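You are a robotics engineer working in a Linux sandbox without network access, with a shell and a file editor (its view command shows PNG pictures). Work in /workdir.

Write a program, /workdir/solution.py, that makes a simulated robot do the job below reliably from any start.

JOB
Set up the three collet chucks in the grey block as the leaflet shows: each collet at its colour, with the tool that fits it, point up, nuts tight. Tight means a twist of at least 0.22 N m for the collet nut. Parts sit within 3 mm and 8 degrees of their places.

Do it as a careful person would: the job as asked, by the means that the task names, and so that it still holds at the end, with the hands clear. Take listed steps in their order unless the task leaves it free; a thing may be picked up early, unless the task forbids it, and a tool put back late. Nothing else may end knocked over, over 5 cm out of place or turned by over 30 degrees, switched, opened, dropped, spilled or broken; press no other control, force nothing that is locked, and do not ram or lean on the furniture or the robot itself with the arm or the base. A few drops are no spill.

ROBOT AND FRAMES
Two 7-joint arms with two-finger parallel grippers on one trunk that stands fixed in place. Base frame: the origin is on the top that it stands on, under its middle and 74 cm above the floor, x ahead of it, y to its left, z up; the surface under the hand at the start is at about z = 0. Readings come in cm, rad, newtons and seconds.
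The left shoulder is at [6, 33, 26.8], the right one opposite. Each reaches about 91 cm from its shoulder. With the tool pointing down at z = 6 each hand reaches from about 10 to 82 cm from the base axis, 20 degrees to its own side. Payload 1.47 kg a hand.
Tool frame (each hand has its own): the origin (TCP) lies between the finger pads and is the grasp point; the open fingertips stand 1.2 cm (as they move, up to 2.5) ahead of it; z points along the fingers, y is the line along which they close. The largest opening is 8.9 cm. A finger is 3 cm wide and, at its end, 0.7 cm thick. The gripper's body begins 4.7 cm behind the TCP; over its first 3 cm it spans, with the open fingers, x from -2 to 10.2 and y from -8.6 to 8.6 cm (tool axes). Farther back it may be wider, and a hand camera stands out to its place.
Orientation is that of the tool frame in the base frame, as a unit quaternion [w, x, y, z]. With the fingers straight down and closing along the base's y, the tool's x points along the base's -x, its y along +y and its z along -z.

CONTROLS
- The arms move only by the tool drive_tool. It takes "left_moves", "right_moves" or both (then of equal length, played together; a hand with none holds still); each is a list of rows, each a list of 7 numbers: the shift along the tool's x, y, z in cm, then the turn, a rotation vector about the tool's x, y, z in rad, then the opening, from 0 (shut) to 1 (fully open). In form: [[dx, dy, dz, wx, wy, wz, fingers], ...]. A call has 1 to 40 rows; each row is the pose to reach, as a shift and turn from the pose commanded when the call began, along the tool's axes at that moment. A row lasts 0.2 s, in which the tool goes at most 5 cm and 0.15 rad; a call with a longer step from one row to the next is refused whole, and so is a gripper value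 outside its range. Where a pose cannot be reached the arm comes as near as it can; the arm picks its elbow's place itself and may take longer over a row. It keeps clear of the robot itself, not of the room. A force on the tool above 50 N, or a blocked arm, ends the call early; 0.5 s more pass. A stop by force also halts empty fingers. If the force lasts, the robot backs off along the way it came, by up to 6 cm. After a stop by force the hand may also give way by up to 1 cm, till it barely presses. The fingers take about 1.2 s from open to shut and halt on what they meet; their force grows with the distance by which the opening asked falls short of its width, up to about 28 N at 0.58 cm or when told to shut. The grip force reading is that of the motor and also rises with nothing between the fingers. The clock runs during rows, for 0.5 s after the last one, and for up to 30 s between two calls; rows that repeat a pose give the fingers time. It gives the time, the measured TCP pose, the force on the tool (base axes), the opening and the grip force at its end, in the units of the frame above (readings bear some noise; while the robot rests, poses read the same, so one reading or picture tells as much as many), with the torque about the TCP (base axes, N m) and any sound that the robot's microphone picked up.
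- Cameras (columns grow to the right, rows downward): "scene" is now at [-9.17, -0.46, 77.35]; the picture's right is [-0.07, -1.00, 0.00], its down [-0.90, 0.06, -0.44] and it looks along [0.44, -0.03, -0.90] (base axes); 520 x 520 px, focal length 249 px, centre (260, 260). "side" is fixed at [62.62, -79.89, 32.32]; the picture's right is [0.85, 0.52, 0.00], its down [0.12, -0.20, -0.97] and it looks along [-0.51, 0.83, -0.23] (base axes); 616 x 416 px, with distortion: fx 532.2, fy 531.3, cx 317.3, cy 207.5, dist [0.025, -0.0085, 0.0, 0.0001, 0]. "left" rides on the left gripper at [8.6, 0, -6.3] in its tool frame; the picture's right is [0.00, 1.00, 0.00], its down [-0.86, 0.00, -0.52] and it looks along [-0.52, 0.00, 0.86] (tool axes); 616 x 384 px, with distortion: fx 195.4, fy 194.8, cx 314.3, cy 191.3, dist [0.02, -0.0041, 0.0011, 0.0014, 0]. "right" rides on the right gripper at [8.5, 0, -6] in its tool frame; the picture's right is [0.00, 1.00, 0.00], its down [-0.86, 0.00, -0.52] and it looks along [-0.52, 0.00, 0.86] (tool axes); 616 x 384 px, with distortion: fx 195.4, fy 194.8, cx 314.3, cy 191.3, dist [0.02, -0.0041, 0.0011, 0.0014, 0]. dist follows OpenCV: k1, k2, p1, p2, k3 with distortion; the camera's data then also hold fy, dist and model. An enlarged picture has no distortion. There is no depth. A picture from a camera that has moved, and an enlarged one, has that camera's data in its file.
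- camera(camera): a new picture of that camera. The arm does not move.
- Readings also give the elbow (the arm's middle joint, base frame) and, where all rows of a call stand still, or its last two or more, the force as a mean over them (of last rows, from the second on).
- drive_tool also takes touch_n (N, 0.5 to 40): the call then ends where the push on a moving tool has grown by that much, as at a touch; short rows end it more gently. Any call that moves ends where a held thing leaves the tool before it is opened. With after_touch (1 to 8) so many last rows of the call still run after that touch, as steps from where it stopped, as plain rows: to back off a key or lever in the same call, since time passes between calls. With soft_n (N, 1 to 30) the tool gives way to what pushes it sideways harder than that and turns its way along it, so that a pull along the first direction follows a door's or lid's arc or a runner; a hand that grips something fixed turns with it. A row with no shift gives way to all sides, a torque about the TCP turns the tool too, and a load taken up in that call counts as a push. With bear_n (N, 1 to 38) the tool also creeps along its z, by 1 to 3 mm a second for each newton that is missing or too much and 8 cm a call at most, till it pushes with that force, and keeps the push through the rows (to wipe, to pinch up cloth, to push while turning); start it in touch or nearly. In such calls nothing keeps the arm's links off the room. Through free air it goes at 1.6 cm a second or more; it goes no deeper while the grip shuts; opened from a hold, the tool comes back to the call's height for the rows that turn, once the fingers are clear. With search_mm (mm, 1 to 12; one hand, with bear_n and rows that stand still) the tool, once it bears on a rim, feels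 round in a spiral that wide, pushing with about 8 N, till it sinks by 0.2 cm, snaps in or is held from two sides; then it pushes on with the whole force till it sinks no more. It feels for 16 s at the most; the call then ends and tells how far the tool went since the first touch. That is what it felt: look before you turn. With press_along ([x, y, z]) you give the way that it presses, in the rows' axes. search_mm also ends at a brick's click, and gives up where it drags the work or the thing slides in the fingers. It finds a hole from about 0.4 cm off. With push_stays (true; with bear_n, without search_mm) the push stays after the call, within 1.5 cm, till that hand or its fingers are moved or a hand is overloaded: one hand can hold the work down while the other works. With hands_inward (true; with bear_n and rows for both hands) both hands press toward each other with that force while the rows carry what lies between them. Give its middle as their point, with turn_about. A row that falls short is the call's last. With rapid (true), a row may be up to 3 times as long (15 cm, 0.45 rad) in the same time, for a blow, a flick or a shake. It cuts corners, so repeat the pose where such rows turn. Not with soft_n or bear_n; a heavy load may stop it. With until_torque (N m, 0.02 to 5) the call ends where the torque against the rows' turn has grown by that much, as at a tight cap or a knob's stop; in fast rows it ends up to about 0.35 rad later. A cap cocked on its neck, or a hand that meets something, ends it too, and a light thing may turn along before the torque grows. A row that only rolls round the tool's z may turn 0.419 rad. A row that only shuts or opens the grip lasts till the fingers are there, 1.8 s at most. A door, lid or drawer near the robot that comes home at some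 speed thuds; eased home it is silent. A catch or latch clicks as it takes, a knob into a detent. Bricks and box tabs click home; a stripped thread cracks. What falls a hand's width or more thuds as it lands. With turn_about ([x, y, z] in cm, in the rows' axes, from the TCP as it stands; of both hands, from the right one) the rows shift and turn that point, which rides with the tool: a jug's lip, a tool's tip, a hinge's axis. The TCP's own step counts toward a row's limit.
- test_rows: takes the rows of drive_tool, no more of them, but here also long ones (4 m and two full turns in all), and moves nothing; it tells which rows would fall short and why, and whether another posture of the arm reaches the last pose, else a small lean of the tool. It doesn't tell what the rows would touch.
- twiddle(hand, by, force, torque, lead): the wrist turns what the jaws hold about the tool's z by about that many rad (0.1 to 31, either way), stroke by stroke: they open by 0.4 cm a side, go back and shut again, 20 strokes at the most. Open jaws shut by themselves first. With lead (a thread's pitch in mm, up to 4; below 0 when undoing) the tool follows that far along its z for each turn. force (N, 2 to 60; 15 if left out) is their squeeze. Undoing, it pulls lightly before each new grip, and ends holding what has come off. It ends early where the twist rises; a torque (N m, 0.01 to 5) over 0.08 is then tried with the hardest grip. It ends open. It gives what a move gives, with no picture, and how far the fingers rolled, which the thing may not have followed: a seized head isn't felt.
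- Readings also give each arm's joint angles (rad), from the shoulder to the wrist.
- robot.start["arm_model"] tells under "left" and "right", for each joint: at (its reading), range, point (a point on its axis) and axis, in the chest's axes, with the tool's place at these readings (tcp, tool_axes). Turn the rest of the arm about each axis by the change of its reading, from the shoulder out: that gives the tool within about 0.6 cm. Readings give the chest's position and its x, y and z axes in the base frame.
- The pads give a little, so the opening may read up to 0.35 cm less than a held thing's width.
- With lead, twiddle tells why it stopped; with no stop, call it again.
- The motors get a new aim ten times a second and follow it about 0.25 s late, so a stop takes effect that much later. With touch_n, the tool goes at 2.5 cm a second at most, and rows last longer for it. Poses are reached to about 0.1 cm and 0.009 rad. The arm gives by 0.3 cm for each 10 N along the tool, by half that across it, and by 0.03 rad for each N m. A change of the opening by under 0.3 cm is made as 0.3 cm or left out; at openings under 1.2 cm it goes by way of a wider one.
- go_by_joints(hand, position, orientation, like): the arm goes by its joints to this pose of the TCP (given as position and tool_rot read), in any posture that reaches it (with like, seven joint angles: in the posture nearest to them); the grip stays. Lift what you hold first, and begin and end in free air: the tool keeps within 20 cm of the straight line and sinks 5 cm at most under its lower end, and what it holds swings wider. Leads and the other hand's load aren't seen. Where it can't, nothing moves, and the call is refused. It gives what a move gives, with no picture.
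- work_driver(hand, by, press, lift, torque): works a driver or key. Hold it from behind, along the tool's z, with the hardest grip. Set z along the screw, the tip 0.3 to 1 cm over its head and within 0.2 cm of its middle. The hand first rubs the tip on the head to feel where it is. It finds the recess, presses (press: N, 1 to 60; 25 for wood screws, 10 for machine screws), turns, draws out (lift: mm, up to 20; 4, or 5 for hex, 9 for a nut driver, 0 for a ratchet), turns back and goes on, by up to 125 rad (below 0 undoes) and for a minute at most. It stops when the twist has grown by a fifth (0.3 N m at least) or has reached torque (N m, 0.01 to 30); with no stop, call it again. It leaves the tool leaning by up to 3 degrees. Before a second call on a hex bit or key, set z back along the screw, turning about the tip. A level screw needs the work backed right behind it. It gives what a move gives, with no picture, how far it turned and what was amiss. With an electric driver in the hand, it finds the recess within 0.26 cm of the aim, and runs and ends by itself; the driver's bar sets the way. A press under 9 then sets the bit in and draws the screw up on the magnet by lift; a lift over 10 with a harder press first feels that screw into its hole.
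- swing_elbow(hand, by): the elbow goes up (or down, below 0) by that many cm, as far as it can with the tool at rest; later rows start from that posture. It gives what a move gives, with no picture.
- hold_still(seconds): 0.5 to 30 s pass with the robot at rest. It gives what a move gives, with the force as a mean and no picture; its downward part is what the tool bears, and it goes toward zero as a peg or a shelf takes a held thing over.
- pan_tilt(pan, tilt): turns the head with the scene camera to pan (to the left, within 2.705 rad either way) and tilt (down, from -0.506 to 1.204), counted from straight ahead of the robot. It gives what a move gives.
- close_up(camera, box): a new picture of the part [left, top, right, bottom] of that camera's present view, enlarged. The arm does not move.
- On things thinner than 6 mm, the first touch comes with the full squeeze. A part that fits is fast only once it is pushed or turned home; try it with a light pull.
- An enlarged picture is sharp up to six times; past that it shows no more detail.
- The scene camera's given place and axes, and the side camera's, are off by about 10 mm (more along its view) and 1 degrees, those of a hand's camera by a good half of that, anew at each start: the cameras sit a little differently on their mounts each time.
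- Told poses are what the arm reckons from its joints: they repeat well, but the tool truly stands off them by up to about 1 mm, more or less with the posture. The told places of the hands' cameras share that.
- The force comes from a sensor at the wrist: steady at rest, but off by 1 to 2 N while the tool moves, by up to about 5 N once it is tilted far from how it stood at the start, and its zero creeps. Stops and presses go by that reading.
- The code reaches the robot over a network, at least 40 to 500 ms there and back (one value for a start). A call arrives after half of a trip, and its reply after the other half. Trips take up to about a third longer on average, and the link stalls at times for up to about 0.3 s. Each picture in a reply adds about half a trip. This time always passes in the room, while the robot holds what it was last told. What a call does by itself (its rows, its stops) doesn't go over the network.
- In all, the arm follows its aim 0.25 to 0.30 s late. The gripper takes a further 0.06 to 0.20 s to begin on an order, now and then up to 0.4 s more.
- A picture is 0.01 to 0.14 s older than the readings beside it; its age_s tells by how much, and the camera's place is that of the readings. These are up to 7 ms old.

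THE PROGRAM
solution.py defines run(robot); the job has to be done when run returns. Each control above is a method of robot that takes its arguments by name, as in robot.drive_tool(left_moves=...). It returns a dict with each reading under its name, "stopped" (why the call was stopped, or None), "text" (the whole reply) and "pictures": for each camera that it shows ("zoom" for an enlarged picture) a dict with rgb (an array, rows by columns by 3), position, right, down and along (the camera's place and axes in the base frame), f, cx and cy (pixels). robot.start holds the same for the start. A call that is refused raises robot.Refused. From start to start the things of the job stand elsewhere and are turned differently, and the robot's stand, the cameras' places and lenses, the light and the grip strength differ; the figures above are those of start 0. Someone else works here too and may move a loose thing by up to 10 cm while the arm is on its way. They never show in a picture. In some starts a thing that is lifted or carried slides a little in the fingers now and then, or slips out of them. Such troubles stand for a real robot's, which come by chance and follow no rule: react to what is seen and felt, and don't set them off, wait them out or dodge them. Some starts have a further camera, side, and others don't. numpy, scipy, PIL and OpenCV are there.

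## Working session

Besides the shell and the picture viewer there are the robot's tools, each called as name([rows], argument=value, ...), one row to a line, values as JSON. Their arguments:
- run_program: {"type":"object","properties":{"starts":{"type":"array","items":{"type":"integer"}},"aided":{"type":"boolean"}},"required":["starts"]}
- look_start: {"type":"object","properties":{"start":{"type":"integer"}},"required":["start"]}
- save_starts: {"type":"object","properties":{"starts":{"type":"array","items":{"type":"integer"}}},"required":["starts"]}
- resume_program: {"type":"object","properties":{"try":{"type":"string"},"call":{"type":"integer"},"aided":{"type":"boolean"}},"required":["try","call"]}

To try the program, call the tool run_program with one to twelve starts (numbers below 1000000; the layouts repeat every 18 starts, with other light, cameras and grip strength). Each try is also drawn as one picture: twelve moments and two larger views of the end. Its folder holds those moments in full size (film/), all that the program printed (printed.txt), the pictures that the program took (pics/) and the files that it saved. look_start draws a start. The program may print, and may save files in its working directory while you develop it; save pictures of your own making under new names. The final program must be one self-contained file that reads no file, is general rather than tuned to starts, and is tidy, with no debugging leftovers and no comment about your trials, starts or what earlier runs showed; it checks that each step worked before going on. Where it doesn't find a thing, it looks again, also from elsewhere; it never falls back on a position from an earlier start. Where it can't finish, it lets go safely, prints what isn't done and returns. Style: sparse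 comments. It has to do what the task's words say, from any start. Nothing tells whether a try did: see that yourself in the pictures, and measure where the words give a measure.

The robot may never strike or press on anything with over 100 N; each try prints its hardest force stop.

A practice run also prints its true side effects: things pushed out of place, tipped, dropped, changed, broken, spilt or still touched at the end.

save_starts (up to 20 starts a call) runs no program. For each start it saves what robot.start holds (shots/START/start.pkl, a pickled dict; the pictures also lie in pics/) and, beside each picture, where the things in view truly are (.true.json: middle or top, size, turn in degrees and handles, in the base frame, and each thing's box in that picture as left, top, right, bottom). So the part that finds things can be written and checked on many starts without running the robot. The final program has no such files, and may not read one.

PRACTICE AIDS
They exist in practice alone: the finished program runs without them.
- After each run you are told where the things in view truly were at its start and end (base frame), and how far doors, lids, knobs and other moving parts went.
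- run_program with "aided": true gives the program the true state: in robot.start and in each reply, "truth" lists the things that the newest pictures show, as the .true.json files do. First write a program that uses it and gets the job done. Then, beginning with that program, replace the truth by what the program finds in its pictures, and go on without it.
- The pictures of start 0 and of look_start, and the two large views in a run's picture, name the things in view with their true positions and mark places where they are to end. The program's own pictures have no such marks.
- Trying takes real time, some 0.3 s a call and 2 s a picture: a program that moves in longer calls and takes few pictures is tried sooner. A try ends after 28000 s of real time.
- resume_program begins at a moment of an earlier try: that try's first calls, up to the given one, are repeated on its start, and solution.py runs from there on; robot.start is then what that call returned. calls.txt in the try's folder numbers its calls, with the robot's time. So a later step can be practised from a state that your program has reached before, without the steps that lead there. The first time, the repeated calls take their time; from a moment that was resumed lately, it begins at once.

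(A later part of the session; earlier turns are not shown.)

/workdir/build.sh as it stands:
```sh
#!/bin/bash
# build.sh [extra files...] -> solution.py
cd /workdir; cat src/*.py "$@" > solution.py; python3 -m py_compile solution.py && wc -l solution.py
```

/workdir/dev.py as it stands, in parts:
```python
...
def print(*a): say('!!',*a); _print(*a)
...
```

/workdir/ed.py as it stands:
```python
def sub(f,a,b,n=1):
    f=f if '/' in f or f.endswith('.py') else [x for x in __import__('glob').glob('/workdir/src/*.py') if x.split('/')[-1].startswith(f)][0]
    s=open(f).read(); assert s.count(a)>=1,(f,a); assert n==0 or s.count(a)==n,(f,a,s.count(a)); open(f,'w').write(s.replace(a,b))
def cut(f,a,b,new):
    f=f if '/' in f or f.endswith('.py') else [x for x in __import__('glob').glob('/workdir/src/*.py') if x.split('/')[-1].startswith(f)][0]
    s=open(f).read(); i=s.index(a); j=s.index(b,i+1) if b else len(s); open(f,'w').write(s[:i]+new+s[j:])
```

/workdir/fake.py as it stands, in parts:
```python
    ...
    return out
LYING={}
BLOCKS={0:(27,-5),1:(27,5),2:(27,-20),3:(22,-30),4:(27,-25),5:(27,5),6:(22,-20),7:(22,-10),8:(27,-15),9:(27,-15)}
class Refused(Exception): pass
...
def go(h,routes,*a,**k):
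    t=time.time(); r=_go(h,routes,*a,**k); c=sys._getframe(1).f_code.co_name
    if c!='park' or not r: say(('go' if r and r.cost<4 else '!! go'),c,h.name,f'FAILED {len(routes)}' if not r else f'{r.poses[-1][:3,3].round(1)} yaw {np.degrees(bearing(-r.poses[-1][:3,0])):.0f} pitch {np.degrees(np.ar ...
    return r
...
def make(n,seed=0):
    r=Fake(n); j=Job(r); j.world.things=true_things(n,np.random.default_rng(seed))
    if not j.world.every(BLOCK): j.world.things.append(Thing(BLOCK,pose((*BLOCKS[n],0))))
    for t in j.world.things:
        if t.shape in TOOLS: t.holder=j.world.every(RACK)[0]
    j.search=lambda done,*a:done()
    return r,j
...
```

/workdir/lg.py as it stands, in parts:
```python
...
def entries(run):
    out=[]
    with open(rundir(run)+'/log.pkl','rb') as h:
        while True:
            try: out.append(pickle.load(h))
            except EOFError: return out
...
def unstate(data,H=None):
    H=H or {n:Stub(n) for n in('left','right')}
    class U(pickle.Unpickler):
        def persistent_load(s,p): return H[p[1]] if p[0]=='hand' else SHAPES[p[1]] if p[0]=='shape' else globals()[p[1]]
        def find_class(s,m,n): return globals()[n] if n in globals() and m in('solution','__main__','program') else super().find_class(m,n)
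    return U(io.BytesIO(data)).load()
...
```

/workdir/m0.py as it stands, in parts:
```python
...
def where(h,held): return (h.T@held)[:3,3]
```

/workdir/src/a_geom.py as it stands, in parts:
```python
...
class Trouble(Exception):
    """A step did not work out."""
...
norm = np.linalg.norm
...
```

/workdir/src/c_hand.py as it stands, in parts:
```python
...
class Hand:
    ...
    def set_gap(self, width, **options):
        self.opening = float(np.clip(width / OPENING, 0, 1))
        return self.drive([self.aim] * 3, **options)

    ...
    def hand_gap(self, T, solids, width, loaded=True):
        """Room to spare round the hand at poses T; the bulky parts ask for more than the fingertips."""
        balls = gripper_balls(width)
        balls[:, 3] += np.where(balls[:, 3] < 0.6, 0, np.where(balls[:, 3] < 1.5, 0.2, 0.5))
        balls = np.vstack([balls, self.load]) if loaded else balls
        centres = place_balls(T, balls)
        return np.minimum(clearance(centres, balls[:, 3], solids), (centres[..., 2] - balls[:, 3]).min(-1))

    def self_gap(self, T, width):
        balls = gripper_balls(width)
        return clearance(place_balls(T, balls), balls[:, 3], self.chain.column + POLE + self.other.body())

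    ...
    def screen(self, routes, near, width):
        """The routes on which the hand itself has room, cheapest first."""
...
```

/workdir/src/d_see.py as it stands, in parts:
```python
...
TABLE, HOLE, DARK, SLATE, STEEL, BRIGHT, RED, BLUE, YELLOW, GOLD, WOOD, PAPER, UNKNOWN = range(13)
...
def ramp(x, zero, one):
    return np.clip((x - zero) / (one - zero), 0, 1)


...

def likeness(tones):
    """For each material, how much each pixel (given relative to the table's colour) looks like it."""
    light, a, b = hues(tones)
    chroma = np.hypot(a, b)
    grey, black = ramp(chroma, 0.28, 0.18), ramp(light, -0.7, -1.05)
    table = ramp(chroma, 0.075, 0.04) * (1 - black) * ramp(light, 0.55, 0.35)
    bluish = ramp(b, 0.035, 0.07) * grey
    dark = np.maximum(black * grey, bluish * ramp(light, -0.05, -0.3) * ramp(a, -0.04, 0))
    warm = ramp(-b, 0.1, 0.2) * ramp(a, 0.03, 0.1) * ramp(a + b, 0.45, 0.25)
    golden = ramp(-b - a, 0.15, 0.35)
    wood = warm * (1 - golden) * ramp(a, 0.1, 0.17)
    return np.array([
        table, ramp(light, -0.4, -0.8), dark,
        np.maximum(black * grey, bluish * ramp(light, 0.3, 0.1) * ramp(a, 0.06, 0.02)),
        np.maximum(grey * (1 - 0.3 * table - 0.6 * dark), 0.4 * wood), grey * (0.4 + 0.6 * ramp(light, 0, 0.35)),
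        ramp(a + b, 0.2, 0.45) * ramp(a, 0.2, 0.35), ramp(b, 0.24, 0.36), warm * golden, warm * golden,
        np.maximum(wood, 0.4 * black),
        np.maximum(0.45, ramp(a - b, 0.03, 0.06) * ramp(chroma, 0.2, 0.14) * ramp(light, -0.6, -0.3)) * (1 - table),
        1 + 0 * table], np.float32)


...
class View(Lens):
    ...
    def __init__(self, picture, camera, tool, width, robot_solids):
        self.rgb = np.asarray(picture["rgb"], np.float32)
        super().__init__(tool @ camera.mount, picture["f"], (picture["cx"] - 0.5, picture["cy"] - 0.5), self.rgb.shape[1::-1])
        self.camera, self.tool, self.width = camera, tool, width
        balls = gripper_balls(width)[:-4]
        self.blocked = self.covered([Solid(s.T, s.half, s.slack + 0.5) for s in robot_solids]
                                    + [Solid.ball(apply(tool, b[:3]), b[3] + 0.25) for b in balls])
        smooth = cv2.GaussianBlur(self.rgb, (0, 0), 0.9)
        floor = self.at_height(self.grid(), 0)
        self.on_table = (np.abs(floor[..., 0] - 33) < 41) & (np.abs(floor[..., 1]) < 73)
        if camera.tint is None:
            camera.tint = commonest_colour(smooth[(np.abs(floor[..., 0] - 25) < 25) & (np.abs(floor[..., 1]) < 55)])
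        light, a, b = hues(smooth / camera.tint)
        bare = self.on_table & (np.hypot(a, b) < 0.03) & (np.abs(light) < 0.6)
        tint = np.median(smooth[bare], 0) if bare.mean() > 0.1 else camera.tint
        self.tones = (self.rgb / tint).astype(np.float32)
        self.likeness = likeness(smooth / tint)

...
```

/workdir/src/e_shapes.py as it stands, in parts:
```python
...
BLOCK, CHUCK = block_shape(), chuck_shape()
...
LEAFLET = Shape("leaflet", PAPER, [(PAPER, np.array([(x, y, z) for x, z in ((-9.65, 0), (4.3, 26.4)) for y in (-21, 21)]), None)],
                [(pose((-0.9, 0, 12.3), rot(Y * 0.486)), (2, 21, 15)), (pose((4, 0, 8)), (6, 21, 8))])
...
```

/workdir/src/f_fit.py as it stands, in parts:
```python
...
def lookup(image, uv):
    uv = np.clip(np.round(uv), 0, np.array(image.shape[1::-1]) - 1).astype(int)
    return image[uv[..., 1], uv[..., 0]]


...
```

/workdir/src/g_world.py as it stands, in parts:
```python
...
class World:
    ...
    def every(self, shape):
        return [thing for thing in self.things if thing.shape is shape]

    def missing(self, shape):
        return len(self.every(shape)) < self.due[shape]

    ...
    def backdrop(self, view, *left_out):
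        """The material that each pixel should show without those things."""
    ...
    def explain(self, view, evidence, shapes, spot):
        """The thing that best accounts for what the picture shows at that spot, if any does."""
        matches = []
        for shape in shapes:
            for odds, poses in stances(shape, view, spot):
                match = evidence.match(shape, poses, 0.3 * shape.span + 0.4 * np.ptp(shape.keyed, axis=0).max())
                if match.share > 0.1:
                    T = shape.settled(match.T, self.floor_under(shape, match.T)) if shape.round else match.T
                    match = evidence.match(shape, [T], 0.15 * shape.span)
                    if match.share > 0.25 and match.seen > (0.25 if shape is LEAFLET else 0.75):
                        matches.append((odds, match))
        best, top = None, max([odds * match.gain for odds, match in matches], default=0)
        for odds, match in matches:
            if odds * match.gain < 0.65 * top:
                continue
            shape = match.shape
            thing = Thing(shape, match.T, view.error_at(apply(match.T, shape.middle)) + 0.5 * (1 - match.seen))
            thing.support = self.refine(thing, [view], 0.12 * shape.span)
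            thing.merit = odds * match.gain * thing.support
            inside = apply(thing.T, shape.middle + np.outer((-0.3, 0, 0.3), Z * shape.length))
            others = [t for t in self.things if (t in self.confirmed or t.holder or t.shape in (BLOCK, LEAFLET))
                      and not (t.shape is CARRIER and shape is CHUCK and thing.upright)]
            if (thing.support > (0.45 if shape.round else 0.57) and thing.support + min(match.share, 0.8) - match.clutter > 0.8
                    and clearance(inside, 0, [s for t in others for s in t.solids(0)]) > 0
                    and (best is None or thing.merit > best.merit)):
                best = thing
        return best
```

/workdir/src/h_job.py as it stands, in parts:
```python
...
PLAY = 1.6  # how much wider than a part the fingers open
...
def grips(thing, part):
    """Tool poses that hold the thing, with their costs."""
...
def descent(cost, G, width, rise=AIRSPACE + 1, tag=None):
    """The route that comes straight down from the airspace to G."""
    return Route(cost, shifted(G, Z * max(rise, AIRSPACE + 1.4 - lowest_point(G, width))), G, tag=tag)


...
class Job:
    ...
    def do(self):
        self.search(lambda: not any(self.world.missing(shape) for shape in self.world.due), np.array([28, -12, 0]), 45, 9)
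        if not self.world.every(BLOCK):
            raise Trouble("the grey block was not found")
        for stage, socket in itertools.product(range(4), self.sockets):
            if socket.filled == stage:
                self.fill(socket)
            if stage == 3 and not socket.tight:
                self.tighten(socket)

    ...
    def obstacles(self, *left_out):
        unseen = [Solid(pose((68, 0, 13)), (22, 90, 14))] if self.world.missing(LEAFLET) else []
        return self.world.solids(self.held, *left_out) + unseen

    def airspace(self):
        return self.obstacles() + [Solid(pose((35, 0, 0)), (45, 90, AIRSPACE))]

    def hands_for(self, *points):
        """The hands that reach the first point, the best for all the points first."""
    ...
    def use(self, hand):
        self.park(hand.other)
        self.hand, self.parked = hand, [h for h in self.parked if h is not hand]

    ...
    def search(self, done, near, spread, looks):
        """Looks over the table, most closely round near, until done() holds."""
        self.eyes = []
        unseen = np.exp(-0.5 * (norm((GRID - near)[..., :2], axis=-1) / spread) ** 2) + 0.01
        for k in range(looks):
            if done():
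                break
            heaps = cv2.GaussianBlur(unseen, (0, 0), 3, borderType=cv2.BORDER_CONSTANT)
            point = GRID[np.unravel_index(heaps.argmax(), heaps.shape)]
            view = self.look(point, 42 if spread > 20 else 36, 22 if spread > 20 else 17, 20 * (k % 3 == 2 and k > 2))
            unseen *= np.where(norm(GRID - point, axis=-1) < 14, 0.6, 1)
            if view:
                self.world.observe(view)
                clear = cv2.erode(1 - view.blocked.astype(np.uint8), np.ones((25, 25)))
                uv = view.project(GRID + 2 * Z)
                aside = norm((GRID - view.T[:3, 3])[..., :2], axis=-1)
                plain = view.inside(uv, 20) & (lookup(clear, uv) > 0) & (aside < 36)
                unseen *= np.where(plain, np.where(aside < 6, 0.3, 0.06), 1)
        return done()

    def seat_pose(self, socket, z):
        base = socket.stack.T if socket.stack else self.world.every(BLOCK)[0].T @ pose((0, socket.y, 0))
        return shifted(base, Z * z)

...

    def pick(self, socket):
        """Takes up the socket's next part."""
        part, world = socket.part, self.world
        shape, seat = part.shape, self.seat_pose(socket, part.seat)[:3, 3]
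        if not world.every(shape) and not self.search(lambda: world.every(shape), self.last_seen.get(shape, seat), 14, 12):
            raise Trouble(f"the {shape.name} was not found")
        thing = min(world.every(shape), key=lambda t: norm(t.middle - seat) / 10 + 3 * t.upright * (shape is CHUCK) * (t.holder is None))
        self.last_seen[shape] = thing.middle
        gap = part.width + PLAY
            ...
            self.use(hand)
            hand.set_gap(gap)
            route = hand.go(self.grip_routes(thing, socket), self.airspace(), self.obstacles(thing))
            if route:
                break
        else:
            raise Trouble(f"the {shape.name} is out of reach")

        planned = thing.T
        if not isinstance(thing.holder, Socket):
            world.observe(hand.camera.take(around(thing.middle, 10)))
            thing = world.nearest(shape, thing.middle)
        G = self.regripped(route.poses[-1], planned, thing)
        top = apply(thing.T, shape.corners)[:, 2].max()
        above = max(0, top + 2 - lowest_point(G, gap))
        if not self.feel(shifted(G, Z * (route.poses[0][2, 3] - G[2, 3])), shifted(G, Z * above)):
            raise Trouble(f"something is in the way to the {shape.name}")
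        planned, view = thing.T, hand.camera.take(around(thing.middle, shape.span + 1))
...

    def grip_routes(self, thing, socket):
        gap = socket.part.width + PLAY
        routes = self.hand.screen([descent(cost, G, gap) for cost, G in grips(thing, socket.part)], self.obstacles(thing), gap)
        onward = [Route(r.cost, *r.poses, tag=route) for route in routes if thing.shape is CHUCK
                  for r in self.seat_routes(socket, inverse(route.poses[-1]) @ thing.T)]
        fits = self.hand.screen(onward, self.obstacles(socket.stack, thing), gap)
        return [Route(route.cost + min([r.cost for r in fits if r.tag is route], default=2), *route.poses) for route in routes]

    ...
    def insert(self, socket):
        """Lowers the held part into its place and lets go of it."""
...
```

View /workdir/v/a.png

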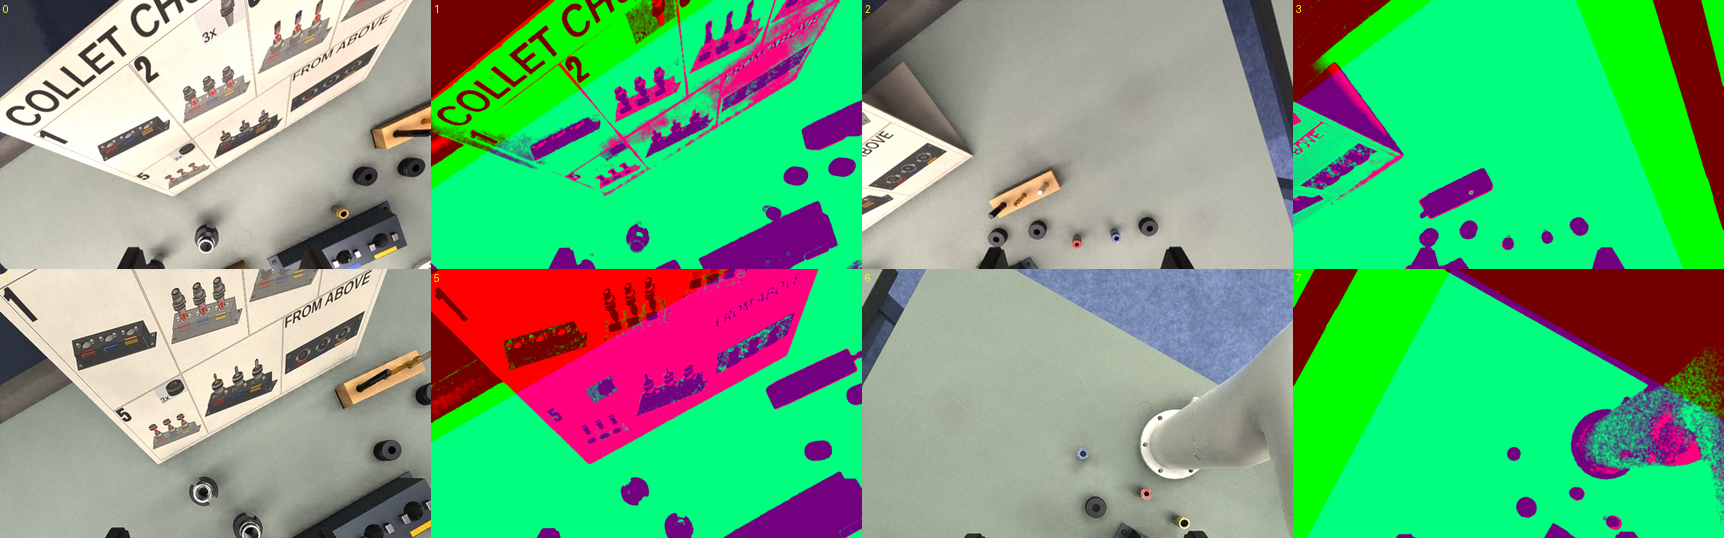

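```bash
cd /workdir; python3 - <<'E'
from ed import *
sub('d_see','def likeness(tones):','def likeness(tones, burnt):')
sub('d_see','''    table = ramp(chroma, 0.075, 0.04) * (1 - black) * ramp(light, 0.55, 0.35)
''','''    white = burnt * grey * ramp(light, 0.1, 0.2)
    table = ramp(chroma, 0.075, 0.04) * (1 - black) * ramp(light, 0.55, 0.35) * (1 - white)
    cream = ramp(a - b, 0.03, 0.06) * ramp(chroma, 0.2, 0.14) * ramp(light, -0.6, -0.3)
''')
sub('d_see','''        np.maximum(wood, 0.4 * black),
        np.maximum(0.45, ramp(a - b, 0.03, 0.06) * ramp(chroma, 0.2, 0.14) * ramp(light, -0.6, -0.3)) * (1 - table),
        1 + 0 * table], np.float32)''','''        np.maximum(wood, 0.4 * black), np.clip(cream + white, 0.45, 1) * (1 - table), 1 + 0 * table], np.float32)''')
sub('d_see','likeness(smooth / tint)','likeness(smooth / tint, ramp(smooth.max(2), 238, 250))')
sub('d_see','(np.abs(light) < 0.6)\n','(np.abs(light) < 0.6) & (smooth.max(2) < 245)\n')
sub('h_job','np.array([28, -12, 0]), 45, 9)','np.array([30, -8, 0]), 27, 9)')
sub('h_job','''                clear = cv2.erode(1 - view.blocked.astype(np.uint8), np.ones((25, 25)))
''','''                backdrop = self.world.backdrop(view)
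                clear = np.where(backdrop == TABLE, view.likeness[TABLE], ~view.blocked)
                clear = cv2.blur(clear.astype(np.float32), (25, 25))
''')
sub('h_job','(lookup(clear, uv) > 0)','(lookup(clear, uv) > 0.8)')
sub('fake.py','LYING={}','LYING={(0, 21): 130, (4, 29): 2, (4, 26): -46, (6, 15): 61, (7, 19): 144, (10, 23): -175, (11, 18): -176, (11, 37): 17, (14, 50): 31, (16, 26): 111}')
sub('fake.py','9:(27,-15)}','9:(27,-15),10:(27,5),11:(27,-15),12:(27,-15),13:(27,-5),14:(27,-10),15:(27,-5),16:(27,-10),17:(27,-15)}')
E
python3 dbg.py 025_17:12:leaflet 2>&1 | tail -5; timeout 500 python3 fake.py 0 v 2>&1 | head -70
```

```text
  refine leaflet [ 64.74 -10.3   -0.  ] sup 0.43
  match leaflet 17 [64.33 -7.43  0.  ] up 1.0 gain 276.1 share 0.57 seen 0.82 clut 0.25
  match leaflet 1 [66.04 -6.28  0.  ] up 1.0 gain 282.9 share 0.52 seen 0.40 clut 0.06
  refine leaflet [65.18 -8.95  0.  ] sup 0.24
missing ['leaflet']
== pick red chuck
!! go pick right FAILED 0 0.0s
!! go pick left FAILED 0 0.0s
!! red: the chuck is out of reach
== pick red chuck
!! go pick left FAILED 0 0.0s
!! go pick right FAILED 0 0.0s
!! red: the chuck is out of reach
== pick red chuck
!! go pick right FAILED 0 0.0s
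!! go pick left FAILED 0 0.0s
!! red: the chuck is out of reach
== pick red chuck
!! go pick left FAILED 0 0.0s
!! go pick right FAILED 0 0.0s
!! red: the chuck is out of reach
== pick red chuck
!! go pick right FAILED 0 0.0s
!! go pick left FAILED 0 0.0s
!! red: the chuck is out of reach
== pick red chuck
!! go pick left FAILED 0 0.0s
!! go pick right FAILED 0 0.0s
!! red: the chuck is out of reach
== pick red chuck
!! go pick right FAILED 0 0.0s
!! go pick left FAILED 0 0.0s
!! red: the chuck is out of reach
== pick red chuck
!! go pick left FAILED 0 0.0s
!! go pick right FAILED 0 0.0s
!! red: the chuck is out of reach
!! STOP the chuck could not be set in at red
layout 0 2s calls 27 sim 46s undone 15
```

```bash
cd /workdir; python3 dbg.py 025_17:12:leaflet 025_10:4:leaflet 2>&1 | tail -22; grep -n "leaflet" runs/025_start10/say.txt | cut -c1-100; cat > /tmp/g.py <<'E'
import sys; sys.path.insert(0,'/workdir')
from fake import *
r,j=make(0); t=[t for t in j.world.every(CHUCK) if not t.upright][0]; s=j.sockets[0]; print(t.T)
G=grips(t,s.part); print(len(G))
h=j.hands[0]; gap=s.part.width+PLAY
for c,g in sorted(G,key=lambda x:x[0])[:12]:
    print(round(c,2),g[:3,3],g[:3,2],g[:3,1],h.hand_gap(g,j.obstacles(t),gap),h.hand_gap(g,[],gap),h.self_gap(g,gap))
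E
python3 /tmp/g.py
```

```text
  refine leaflet [ 64.74 -10.3    0.  ] sup 0.43
  match leaflet 17 [ 63.63 -11.09   0.  ] up 1.0 gain 520.3 share 0.64 seen 0.74 clut 0.28
  match leaflet 1 [64.19 -6.23  0.  ] up 1.0 gain 214.6 share 0.38 seen 0.49 clut 0.07
  refine leaflet [62.41 -5.21  0.  ] sup 0.16
  match leaflet 17 [62.   -6.72  0.  ] up 1.0 gain 537.0 share 0.66 seen 0.91 clut 0.20
  match leaflet 1 [65.67 -7.73  0.  ] up 1.0 gain 294.9 share 0.59 seen 0.43 clut 0.06
  refine leaflet [64.85 -9.94  0.  ] sup 0.34
  match leaflet 17 [62.96 -4.22 -0.  ] up 1.0 gain 589.3 share 0.65 seen 0.80 clut 0.24
  match leaflet 1 [ 64.65 -10.53  -0.  ] up 1.0 gain 312.5 share 0.61 seen 0.47 clut 0.02
  refine leaflet [ 64.74 -10.3   -0.  ] sup 0.43
  match leaflet 17 [64.33 -7.43  0.  ] up 1.0 gain 276.1 share 0.57 seen 0.82 clut 0.25
  match leaflet 1 [66.04 -6.28  0.  ] up 1.0 gain 282.9 share 0.52 seen 0.40 clut 0.06
  refine leaflet [65.18 -8.95  0.  ] sup 0.24
missing ['leaflet']
== 025_10 4
spots leaflet [[600.0, 360.0], [413.0, 360.0], [600.0, 173.0], [280.0, 333.0]]
  match leaflet 17 [53.2   8.11 -0.  ] up 1.0 gain 223.1 share 0.41 seen 0.31 clut 0.08
  match leaflet 1 [56.48 14.8  -0.  ] up 1.0 gain 128.8 share 0.21 seen 0.22 clut 0.03
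  match leaflet 17 [60.32 22.44  0.  ] up 1.0 gain 115.5 share 0.18 seen 0.13 clut 0.03
  match leaflet 1 [53.77 14.57  0.  ] up 1.0 gain 186.4 share 0.33 seen 0.31 clut 0.13
  refine leaflet [55.72 12.8   0.  ] sup 0.91
missing ['chuck carrier', 'chuck', 'red collet']
[[-0.12 -0.77 -0.63 23.73]
 [ 0.15 -0.64  0.75  7.29]
 [-0.98  0.    0.19  1.2 ]
 [ 0.    0.    0.    1.  ]]
24
1.5 [17.66 14.52  3.8 ] [ 0.4  -0.48 -0.78] [-0.77 -0.64  0.  ] -2.2143792402622164 1.1963352751502678 2.260679006596802
1.5 [17.66 14.52  3.8 ] [ 0.4  -0.48 -0.78] [0.77 0.64 0.  ] -2.2143792402622164 0.7788723366468169 2.260679006596802
1.54 [17.61 14.58  3.59] [ 0.49 -0.58 -0.66] [-0.77 -0.64  0.  ] -3.5804040249568096 1.0752453600474916 0.14494356404450937
1.54 [17.61 14.58  3.59] [ 0.49 -0.58 -0.66] [0.77 0.64 0.  ] -3.5804040249568096 -1.412937819438027 0.14494356404450937
1.55 [17.77 14.39  4.04] [ 0.31 -0.37 -0.87] [-0.77 -0.64  0.  ] -1.646892946252652 1.4066567012713893 4.813790303841406
1.55 [17.77 14.39  4.04] [ 0.31 -0.37 -0.87] [0.77 0.64 0.  ] -1.646892946252652 1.4066567012713889 3.085129647519584
1.67 [17.95 14.18  4.37] [ 0.21 -0.25 -0.95] [-0.77 -0.64  0.  ] -2.1465293887781005 1.7782083008986636 7.737096242792292
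1.67 [17.95 14.18  4.37] [ 0.21 -0.25 -0.95] [0.77 0.64 0.  ] -2.1465293887781005 1.778208300898663 4.09833358247654
2.32 [17.81 14.65  3.78] [ 0.28 -0.59 -0.76] [-0.71 -0.66  0.25] -2.2640397397919108 0.5633359159262646 1.8033090884226324
2.32 [17.81 14.65  3.78] [ 0.28 -0.59 -0.76] [ 0.71  0.66 -0.25] -2.264039739791907 0.5633359159262646 1.8033090884226342
2.32 [17.51 14.4   3.78] [ 0.53 -0.38 -0.76] [-0.77 -0.58 -0.25] -1.8849363438367528 0.5633359159262646 3.318049518198099
2.32 [17.51 14.4   3.78] [ 0.53 -0.38 -0.76] [0.77 0.58 0.25] -1.884936343836751 0.5633359159262638 2.3868644238450534
```

View /workdir/v/a.png

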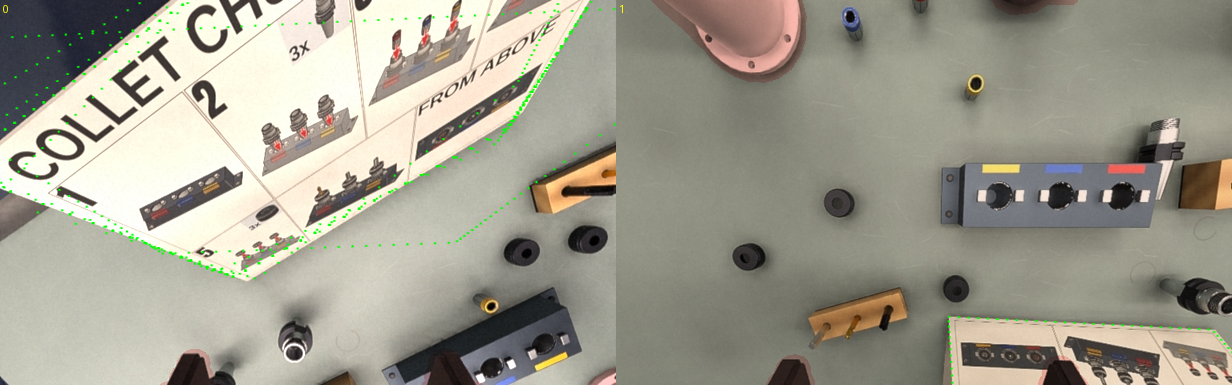

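```bash
cd /workdir; python3 - <<'E'
from ed import *
sub('g_world','''            if (thing.support > (0.45 if shape.round else 0.57) and''','''            if (thing.support > (0.45 if shape.round else 0.35 if shape is LEAFLET else 0.57) and''')
cut('h_job','    def pick(self, socket):','        planned = thing.T\n        if not','''    def approach(self, socket):
        """Brings a hand over a part that the socket needs next. Gives the part and the route down to it."""
        world, shape, seat = self.world, socket.part.shape, self.seat_pose(socket, 0)[:3, 3]
        if not world.every(shape) and not self.search(lambda: world.every(shape), self.last_seen.get(shape, seat), 14, 12):
            raise Trouble(f"the {shape.name} was not found")
        gap = socket.part.width + PLAY
        for thing in sorted(world.every(shape), key=lambda t: (t.holder is not socket, t.upright, norm(t.middle - seat))):
            near, choices = self.obstacles(thing), grips(thing, socket.part)
            choices = [descent(cost, G, gap) for cost, G in choices if self.hand.hand_gap(G, near, gap) > 0]
            for hand in self.hands_for(thing.middle, seat) if choices else []:
                self.use(hand)
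                hand.set_gap(gap)
                route = hand.go(self.rated(choices, thing, socket), self.airspace(), near)
                if route:
                    self.last_seen[shape] = thing.middle
                    return thing, route
        raise Trouble(f"the {shape.name} is out of reach")

    def pick(self, socket):
        """Takes up the socket's next part."""
        thing, route = self.approach(socket)
        hand, world, part = self.hand, self.world, socket.part
        shape, gap = part.shape, part.width + PLAY
''')
cut('h_job','    def grip_routes(','        onward =','''    def rated(self, routes, thing, socket):
        """The routes to grips, with the cost of seating the part from each grip added."""
        gap = socket.part.width + PLAY
        routes = self.hand.screen(routes, self.obstacles(thing), gap)
''')
E
(timeout 550 python3 fake.py 0,1,2,3,4,5,6,7,8 > /tmp/f1.txt 2>&1 &  timeout 550 python3 fake.py 9,10,11,12,13,14,15,16,17 > /tmp/f2.txt 2>&1; wait); cat /tmp/f1.txt /tmp/f2.txt
```

```text
layout 0 17s calls 204 sim 815s undone 0
== pick blue chuck | !! go approach right FAILED 1
== pick blue chuck | !! go insert left FAILED 2
layout 1 16s calls 178 sim 741s undone 0
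== pick blue blue collet | !! go approach left [  7.1 -21.2   5.1] yaw -105 pitch -40 cost 4.7 J6 -0.3
layout 2 15s calls 179 sim 753s undone 0
== pick red red collet | !! go approach right [ 17.4 -34.    5.1] yaw 165 pitch -40 cost 4.9 J6 1.6
Traceback (most recent call last):
  File "/workdir/fake.py", line 86, in <module>
    LOG.clear(); t=time.time(); r,j=make(n)
                                    ~~~~^^^
  File "/workdir/fake.py", line 80, in make
    if t.shape in TOOLS: t.holder=j.world.every(RACK)[0]
                                  ~~~~~~~~~~~~~~~~~~~^^^
IndexError: list index out of range
layout 9 16s calls 182 sim 759s undone 0
== pick yellow chuck | !! go approach right FAILED 0
layout 10 16s calls 172 sim 750s undone 0
== pick red chuck | !! go approach right [18.1 17.8  3.8] yaw -3 pitch -29 cost 6.1 J6 0.6
layout 11 14s calls 206 sim 821s undone 0
== pick blue chuck | !! go approach right FAILED 0
== pick blue chuck | !! go approach left [13.9 23.7  4.7] yaw 176 pitch 13 cost 5.9 J6 -1.1
== pick red nut | !! go approach right [ 19.8 -29.6   3.3] yaw -60 pitch 40 cost 4.3 J6 1.5
layout 12 15s calls 167 sim 724s undone 0

layout 13 16s calls 185 sim 767s undone 0

layout 14 14s calls 189 sim 767s undone 0

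layout 15 16s calls 179 sim 757s undone 0

layout 16 3s calls 27 sim 81s undone 13
== pick yellow chuck | !! yellow: the chuck is out of reach
== pick yellow chuck | !! STOP the chuck could not be set in at yellow
layout 17 16s calls 174 sim 747s undone 0
```

```bash
cd /workdir; python3 - <<'E'
from ed import *
sub('fake.py','''    if not j.world.every(BLOCK)''','''    run=f'024_{n}' if n<9 else f'025_{n}'; W=unstate([e for e in entries(run) if 'checkpoint' in e][-1]['state'])[0]['world']
    j.world.things+=[t for t in W.things if t.shape is not BLOCK and j.world.missing(t.shape) and all(norm((t.middle-u.middle)[:2])>2 for u in j.world.every(t.shape))]
    if not j.world.every(BLOCK)''')
E
./build.sh dev.py; timeout 550 python3 fake.py 3,4,5,6,7,8
```

```text
1842 solution.py
layout 3 11s calls 112 sim 275s undone 10
== pick yellow yellow collet | !! go approach right FAILED 1
== pick yellow yellow collet | !! go approach left FAILED 0
== pick yellow yellow collet | !! yellow: the yellow collet is out of reach
== pick yellow yellow collet | !! STOP the yellow collet could not be set in at yellow
layout 4 13s calls 187 sim 759s undone 0

layout 5 14s calls 189 sim 759s undone 0

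layout 6 15s calls 199 sim 811s undone 0
== pick red chuck | !! go approach right FAILED 0
== pick red chuck | !! go approach left [17.3 25.4  4.3] yaw -109 pitch -24 cost 4.3 J6 1.6
layout 7 9s calls 73 sim 183s undone 12
== pick red red collet | !! go approach left FAILED 0
== pick red red collet | !! go approach right FAILED 0
== pick red red collet | !! red: the red collet is out of reach
== pick red red collet | !! STOP the red collet could not be set in at red
layout 8 16s calls 177 sim 750s undone 0
```

run_program(starts=[0,12,13,15], aided=true)

```text
start 0: the program ran to its end; ended at 667 s after 304 calls; force stops 0; side effects: none; picture: runs/026_start0/film.png
truly, at the start (base frame, cm): collet chuck middle [14.3, 20.5, 4.8], turned -136.0 degrees; red collet middle [25.8, -27.0, 1.7], turned 135.0 degrees; gold drill middle [45.8, -33.1, 4.9], turned -95.0 degrees; collet chuck middle [22.0, 19.7, 4.8], turned 158.0 degrees; blue collet middle [19.3, -36.3, 1.7], turned 56.0 degrees; silver reamer middle [45.4, -37.9, 4.9], turned -95.0 degrees; collet chuck middle [20.7, 10.9, 2.2], turned 33.0 degrees; yellow collet middle [7.5, -14.3, 1.7], turned 96.0 degrees; black tap middle [46.2, -28.4, 4.9], turned -95.0 degrees; collet nut middle [17.9, -19.4, 1.0], turned 176.0 degrees; collet nut middle [37.6, -26.4, 1.0], turned 49.0 degrees; collet nut middle [28.3, -34.3, 1.0], turned -47.0 degrees; collet chuck leaflet middle [53.6, 1.2, 13.3], turned -106.0 degrees; chuck carrier block middle [30.5, 24.0, 2.7], turned -90.0 degrees; drill block middle [45.8, -33.1, 1.5], turned -95.0 degrees
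truly, at the end (base frame, cm): collet chuck middle [14.3, 20.5, 4.8], turned -136.0 degrees; red collet middle [25.8, -27.0, 1.7], turned 135.0 degrees; gold drill middle [45.8, -33.1, 4.9], turned -95.0 degrees; collet chuck middle [26.9, 2.5, 6.3], turned -1.0 degrees; blue collet middle [19.3, -36.3, 1.7], turned 56.0 degrees; silver reamer middle [45.4, -37.9, 4.9], turned -95.0 degrees; collet chuck middle [20.7, 10.9, 2.2], turned 33.0 degrees; yellow collet middle [7.5, -14.3, 1.7], turned 96.0 degrees; black tap middle [46.2, -28.4, 4.9], turned -95.0 degrees; collet nut middle [17.9, -19.4, 1.0], turned 176.0 degrees; collet nut middle [37.6, -26.4, 1.0], turned 49.0 degrees; collet nut middle [28.3, -34.3, 1.0], turned -47.0 degrees
red: the chuck stands too high
red: the chuck stands too high
red: the chuck stands too high
red: the chuck stands too high
red: the chuck stands too high
red: the chuck stands too high
red: the chuck stands too high
red: the chuck stands too high
Stopped: the chuck could not be set in at red.
Not done: chuck at red, red collet at red, gold drill at red, nut at red, chuck at blue, blue collet at blue, silver reamer at blue, nut at blue, chuck at yellow, yellow collet at yellow, black tap at yellow, nut at yellow, tightening at red, tightening at blue, tightening at yellow.

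start 12: the program ran to its end; ended at 543 s after 275 calls; force stops 0; side effects: none; picture: runs/026_start12/film.png
truly, at the start (base frame, cm): collet chuck middle [41.9, 26.2, 4.8], turned 27.0 degrees; red collet middle [26.8, -34.5, 1.7], turned -102.0 degrees; gold drill middle [47.1, -30.6, 4.9], turned -79.0 degrees; collet chuck middle [39.6, 14.6, 4.8], turned 26.0 degrees; blue collet middle [15.4, -40.7, 1.7], turned 96.0 degrees; silver reamer middle [48.0, -35.3, 4.9], turned -79.0 degrees; collet chuck middle [20.2, 2.9, 5.4], turned -113.0 degrees; yellow collet middle [13.5, -24.5, 1.7], turned -63.0 degrees; black tap middle [46.2, -25.8, 4.9], turned -79.0 degrees; collet nut middle [38.6, -18.1, 1.0], turned 132.0 degrees; collet nut middle [38.3, -33.8, 1.0], turned -164.0 degrees; collet nut middle [43.4, -48.5, 1.0], turned -2.0 degrees; chuck carrier block middle [22.9, 9.1, 2.7], turned -113.0 degrees; collet chuck leaflet middle [63.8, -17.8, 13.3], turned -93.0 degrees; drill block middle [47.1, -30.6, 1.5], turned -79.0 degrees
truly, at the end (base frame, cm): collet chuck middle [41.9, 26.2, 4.8], turned 27.0 degrees; red collet middle [26.8, -34.5, 1.7], turned -102.0 degrees; gold drill middle [47.1, -30.6, 4.9], turned -79.0 degrees; collet chuck middle [39.6, 14.6, 4.8], turned 26.0 degrees; blue collet middle [15.4, -40.7, 1.7], turned 96.0 degrees; silver reamer middle [48.0, -35.3, 4.9], turned -79.0 degrees; collet chuck middle [27.0, -7.5, 6.3], turned -180.0 degrees; yellow collet middle [13.5, -24.5, 1.7], turned -63.0 degrees; black tap middle [46.2, -25.8, 4.9], turned -79.0 degrees; collet nut middle [38.6, -18.1, 1.0], turned 132.0 degrees; collet nut middle [38.3, -33.8, 1.0], turned -164.0 degrees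; collet nut middle [43.4, -48.5, 1.0], turned -2.0 degrees
red: the chuck stands too high
red: the chuck stands too high
red: the chuck stands too high
red: the chuck stands too high
red: the chuck stands too high
red: the chuck stands too high
red: the chuck stands too high
red: the chuck stands too high
Stopped: the chuck could not be set in at red.
Not done: chuck at red, red collet at red, gold drill at red, nut at red, chuck at blue, blue collet at blue, silver reamer at blue, nut at blue, chuck at yellow, yellow collet at yellow, black tap at yellow, nut at yellow, tightening at red, tightening at blue, tightening at yellow.

start 13: the program ran to its end; ended at 603 s after 289 calls; force stops 0; side effects: none; picture: runs/026_start13/film.png
truly, at the start (base frame, cm): collet chuck middle [43.1, 21.8, 4.8], turned -163.0 degrees; red collet middle [16.6, -25.7, 1.7], turned -105.0 degrees; gold drill middle [42.1, -28.1, 4.9], turned -100.0 degrees; collet chuck middle [35.8, 22.7, 4.8], turned 84.0 degrees; blue collet middle [31.9, -26.1, 1.7], turned -31.0 degrees; silver reamer middle [41.3, -32.8, 4.9], turned -100.0 degrees; collet chuck middle [41.0, 4.5, 4.8], turned -133.0 degrees; yellow collet middle [16.8, -12.7, 1.7], turned 119.0 degrees; black tap middle [42.9, -23.4, 4.9], turned -100.0 degrees; collet nut middle [37.3, -15.4, 1.0], turned 122.0 degrees; collet nut middle [26.2, -30.3, 1.0], turned -60.0 degrees; collet nut middle [19.5, -46.6, 1.0], turned -19.0 degrees; collet chuck leaflet middle [62.9, -15.2, 13.3], turned -93.0 degrees; drill block middle [42.1, -28.1, 1.5], turned -100.0 degrees; chuck carrier block middle [30.5, 24.0, 2.7], turned -90.0 degrees
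truly, at the end (base frame, cm): collet chuck middle [43.1, 21.8, 4.8], turned -163.0 degrees; red collet middle [16.6, -25.7, 1.7], turned -105.0 degrees; gold drill middle [42.1, -28.1, 4.9], turned -100.0 degrees; collet chuck middle [35.8, 22.7, 4.8], turned 84.0 degrees; blue collet middle [31.9, -26.1, 1.7], turned -31.0 degrees; silver reamer middle [41.3, -32.8, 4.9], turned -100.0 degrees; collet chuck middle [26.9, 2.5, 6.3], turned 179.0 degrees; yellow collet middle [16.8, -12.7, 1.7], turned 119.0 degrees; black tap middle [42.9, -23.4, 4.9], turned -100.0 degrees; collet nut middle [37.3, -15.4, 1.0], turned 122.0 degrees; collet nut middle [26.2, -30.3, 1.0], turned -60.0 degrees; collet nut middle [19.5, -46.6, 1.0], turned -19.0 degrees
red: the chuck stands too high
red: the chuck stands too high
red: the chuck stands too high
red: the chuck stands too high
red: the chuck stands too high
red: the chuck stands too high
red: the chuck stands too high
red: the chuck stands too high
Stopped: the chuck could not be set in at red.
Not done: chuck at red, red collet at red, gold drill at red, nut at red, chuck at blue, blue collet at blue, silver reamer at blue, nut at blue, chuck at yellow, yellow collet at yellow, black tap at yellow, nut at yellow, tightening at red, tightening at blue, tightening at yellow.

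start 15: the program ran to its end; ended at 589 s after 276 calls; force stops 0; side effects: none; picture: runs/026_start15/film.png
truly, at the start (base frame, cm): collet chuck middle [51.3, 21.5, 4.8], turned 57.0 degrees; red collet middle [17.3, -16.3, 1.7], turned -145.0 degrees; gold drill middle [45.4, -27.4, 4.9], turned -76.0 degrees; collet chuck middle [40.9, 8.0, 4.8], turned -153.0 degrees; blue collet middle [32.6, -40.3, 1.7], turned -168.0 degrees; silver reamer middle [46.5, -32.1, 4.9], turned -76.0 degrees; collet chuck middle [33.2, 6.0, 4.8], turned -135.0 degrees; yellow collet middle [16.1, -23.6, 1.7], turned 78.0 degrees; black tap middle [44.2, -22.8, 4.9], turned -76.0 degrees; collet nut middle [39.1, -12.9, 1.0], turned -103.0 degrees; collet nut middle [34.3, -29.0, 1.0], turned -70.0 degrees; collet nut middle [18.0, -35.2, 1.0], turned 30.0 degrees; chuck carrier block middle [30.5, 24.0, 2.7], turned -90.0 degrees; collet chuck leaflet middle [62.6, -13.9, 13.3], turned -85.0 degrees; drill block middle [45.4, -27.4, 1.5], turned -76.0 degrees
truly, at the end (base frame, cm): collet chuck middle [51.3, 21.5, 4.8], turned 57.0 degrees; red collet middle [17.3, -16.3, 1.7], turned -145.0 degrees; gold drill middle [45.4, -27.4, 4.9], turned -76.0 degrees; collet chuck middle [40.9, 8.0, 4.8], turned -153.0 degrees; blue collet middle [32.6, -40.3, 1.7], turned -168.0 degrees; silver reamer middle [46.5, -32.1, 4.9], turned -76.0 degrees; collet chuck middle [26.9, 2.5, 6.3], turned -179.0 degrees; yellow collet middle [16.1, -23.6, 1.7], turned 78.0 degrees; black tap middle [44.2, -22.8, 4.9], turned -76.0 degrees; collet nut middle [39.1, -12.9, 1.0], turned -103.0 degrees; collet nut middle [34.3, -29.0, 1.0], turned -70.0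 degrees; collet nut middle [18.0, -35.2, 1.0], turned 30.0 degrees
red: the chuck stands too high
red: the chuck stands too high
red: the chuck stands too high
red: the chuck stands too high
red: the chuck stands too high
red: the chuck stands too high
red: the chuck stands too high
red: the chuck stands too high
Stopped: the chuck could not be set in at red.
Not done: chuck at red, red collet at red, gold drill at red, nut at red, chuck at blue, blue collet at blue, silver reamer at blue, nut at blue, chuck at yellow, yellow collet at yellow, black tap at yellow, nut at yellow, tightening at red, tightening at blue, tightening at yellow.
```

```bash
cd /workdir; sed -n '/=====/,$p' runs/026_start13/say.txt | head -48 | cut -c1-200; python3 lg.py 026_13:11,12,13,14,15,16 cols=3
```

```text
[25 p7 46s] ===== fill red 0
[29 p7 53s] go approach right [40.8  4.5  9.4] yaw -0 pitch 0 cost 0.0
[30 p8 55s] observe eye [33.  5. 26.] missing []
[32 p9 58s]  refine chuck sup 0.82 [40.92  4.48  0.  ] spin 46.2
[38 p9 68s] go insert right [26.9  2.6 10. ] yaw -46 pitch -0 cost 0.0
[39 p10 69s]  fit chuck sup 0.82 foot [26.86  2.56 11.2 ] d [-0.04  0.01  0.07] deg [-0.2  0.5  0.5]
[39 p10 69s]  fit grey block sup 0.90 foot [26.87 -4.86 -0.  ] d [0.01 0.02 0.  ] deg [ 0.   0.  -0.1]
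[41 p10 77s]  feel False tcp [26.87  2.69 10.88] foot [26.91  2.63  1.42] F [ 0.5 -0.9 -3.5] w 3.0
[43 p10 81s]  feel False tcp [26.8   2.68 10.89] foot [26.91  2.55  1.43] F [ 0.5 -0.7 -3.5] w 3.0
[45 p10 86s]  feel False tcp [26.8   2.76 10.94] foot [26.9   2.66  1.48] F [ 0.  -0.2 -2.9] w 3.0
[47 p10 91s]  feel False tcp [26.83  2.77 10.91] foot [26.89  2.72  1.45] F [ 0.7 -0.3 -3.6] w 3.0
[49 p10 97s]  feel False tcp [26.78  2.74 10.92] foot [26.81  2.61  1.46] F [ 0.2 -0.3 -3. ] w 3.0
[51 p10 102s]  feel False tcp [26.77  2.73 10.89] foot [26.91  2.62  1.43] F [-0.1  0.  -3. ] w 3.0
[53 p10 108s]  feel False tcp [26.87  2.72 10.89] foot [26.89  2.64  1.43] F [ 0.  -0.4 -3. ] w 3.0
[55 p10 113s]  feel False tcp [26.82  2.7  10.89] foot [26.87  2.61  1.43] F [ 0.6 -0.2 -3.1] w 3.0
[58 p11 116s]  fit grey block sup 0.87 foot [26.9  -4.93 -0.  ] d [ 0.03 -0.07  0.  ] deg [0.  0.  0.2]
[58 p11 116s]  fit chuck sup 0.83 foot [26.89  2.65  1.47] d [-0.    0.08  0.85] deg [ 0.   0.  -1.7]
[58 p11 116s] !! red: the chuck stands too high
[61 p11 119s] go approach right [26.9  2.7 10.8] yaw -0 pitch 0 cost 0.0
[63 p12 122s]  refine chuck sup 0.80 [26.92  2.63  1.47] spin -1.2
[69 p12 130s] go insert right [26.9  2.6 10. ] yaw 2 pitch 0 cost 0.0
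[70 p13 130s]  fit chuck sup 0.82 foot [26.88  2.52 11.28] d [-0.01 -0.02  0.04] deg [ 0.2  0.5 -0.5]
[70 p13 130s]  fit grey block sup 0.89 foot [26.86 -4.98 -0.  ] d [-0.05 -0.05  0.  ] deg [ 0.   0.  -0.1]
[72 p13 137s]  feel False tcp [26.82  2.56 10.84] foot [26.92  2.54  1.43] F [ 0.4 -0.5 -2.7] w 3.08
[74 p13 141s]  feel False tcp [26.81  2.48 10.82] foot [26.89  2.48  1.41] F [ 0.3  0.  -2.9] w 3.08
[76 p13 144s]  feel False tcp [26.77  2.5  10.83] foot [26.87  2.53  1.42] F [ 1.   0.7 -3.2] w 3.08
[78 p13 148s]  feel False tcp [26.78  2.49 10.83] foot [26.84  2.51  1.42] F [ 1.3  0.  -3.2] w 3.08
[80 p13 153s]  feel False tcp [26.82  2.53 10.81] foot [26.88  2.54  1.4 ] F [ 0.4  0.3 -3.4] w 3.08
[82 p13 158s]  feel False tcp [26.76  2.48 10.83] foot [26.86  2.49  1.42] F [ 1.5  0.1 -3.6] w 3.08
[84 p13 163s]  feel False tcp [26.78  2.56 10.82] foot [26.82  2.53  1.41] F [ 0.4  0.  -3.2] w 3.08
[86 p13 167s]  feel False tcp [26.76  2.47 10.83] foot [26.84  2.47  1.42] F [ 0.1  0.4 -3.4] w 3.08
[89 p14 170s]  fit grey block sup 0.86 foot [26.84 -4.98 -0.  ] d [-0.02 -0.   -0.  ] deg [ 0.   0.  -0.1]
[89 p14 170s]  fit chuck sup 0.85 foot [26.8   2.48  1.47] d [-0.05 -0.04  0.85] deg [ 0.   0.  -0.7]
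[89 p14 170s] !! red: the chuck stands too high
[92 p14 173s] go approach right [26.8  2.5 10.8] yaw -0 pitch 0 cost 0.0
[94 p15 176s]  refine chuck sup 0.80 [26.85  2.49  1.47] spin 1.8
[100 p15 185s] go insert right [26.9  2.5 10. ] yaw -2 pitch -0 cost 0.0
[101 p16 186s]  fit chuck sup 0.81 foot [27.    2.52 11.26] d [-0.16 -0.02  0.07] deg [ 0.2 -0.5  1.2]
[101 p16 186s]  fit grey block sup 0.93 foot [26.88 -4.99 -0.  ] d [ 0.04 -0.01  0.  ] deg [0.  0.  0.2]
[103 p16 193s]  feel False tcp [26.89  2.54 10.88] foot [26.89  2.56  1.43] F [ 0.   0.4 -3.1] w 3.08
[105 p16 198s]  feel False tcp [26.86  2.49 10.87] foot [26.86  2.51  1.42] F [ 0.8  0.3 -2.8] w 3.08
[107 p16 202s]  feel False tcp [26.81  2.48 10.89] foot [26.89  2.46  1.44] F [ 0.7  0.1 -3.5] w 3.08
[109 p16 205s]  feel False tcp [26.88  2.46 10.88] foot [26.9   2.48  1.43] F [ 0.5  0.1 -3.3] w 3.08
[111 p16 210s]  feel False tcp [26.88  2.55 10.86] foot [26.9   2.56  1.41] F [ 0.1 -0.7 -2.3] w 3.08
[113 p16 214s]  feel False tcp [26.8   2.52 10.87] foot [26.81  2.51  1.42] F [ 0.5  0.3 -3.1] w 3.08
[115 p16 218s]  feel False tcp [26.88  2.43 10.87] foot [26.88  2.44  1.42] F [ 0.6 -0.3 -3.4] w 3.08
[117 p16 222s]  feel False tcp [26.84  2.55 10.86] foot [26.84  2.55  1.41] F [ 0.3  0.3 -3.2] w 3.08
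[120 p17 225s]  fit grey block sup 0.87 foot [26.9 -5.  -0. ] d [ 0.02 -0.01 -0.  ] deg [ 0.   0.  -0.1]
```

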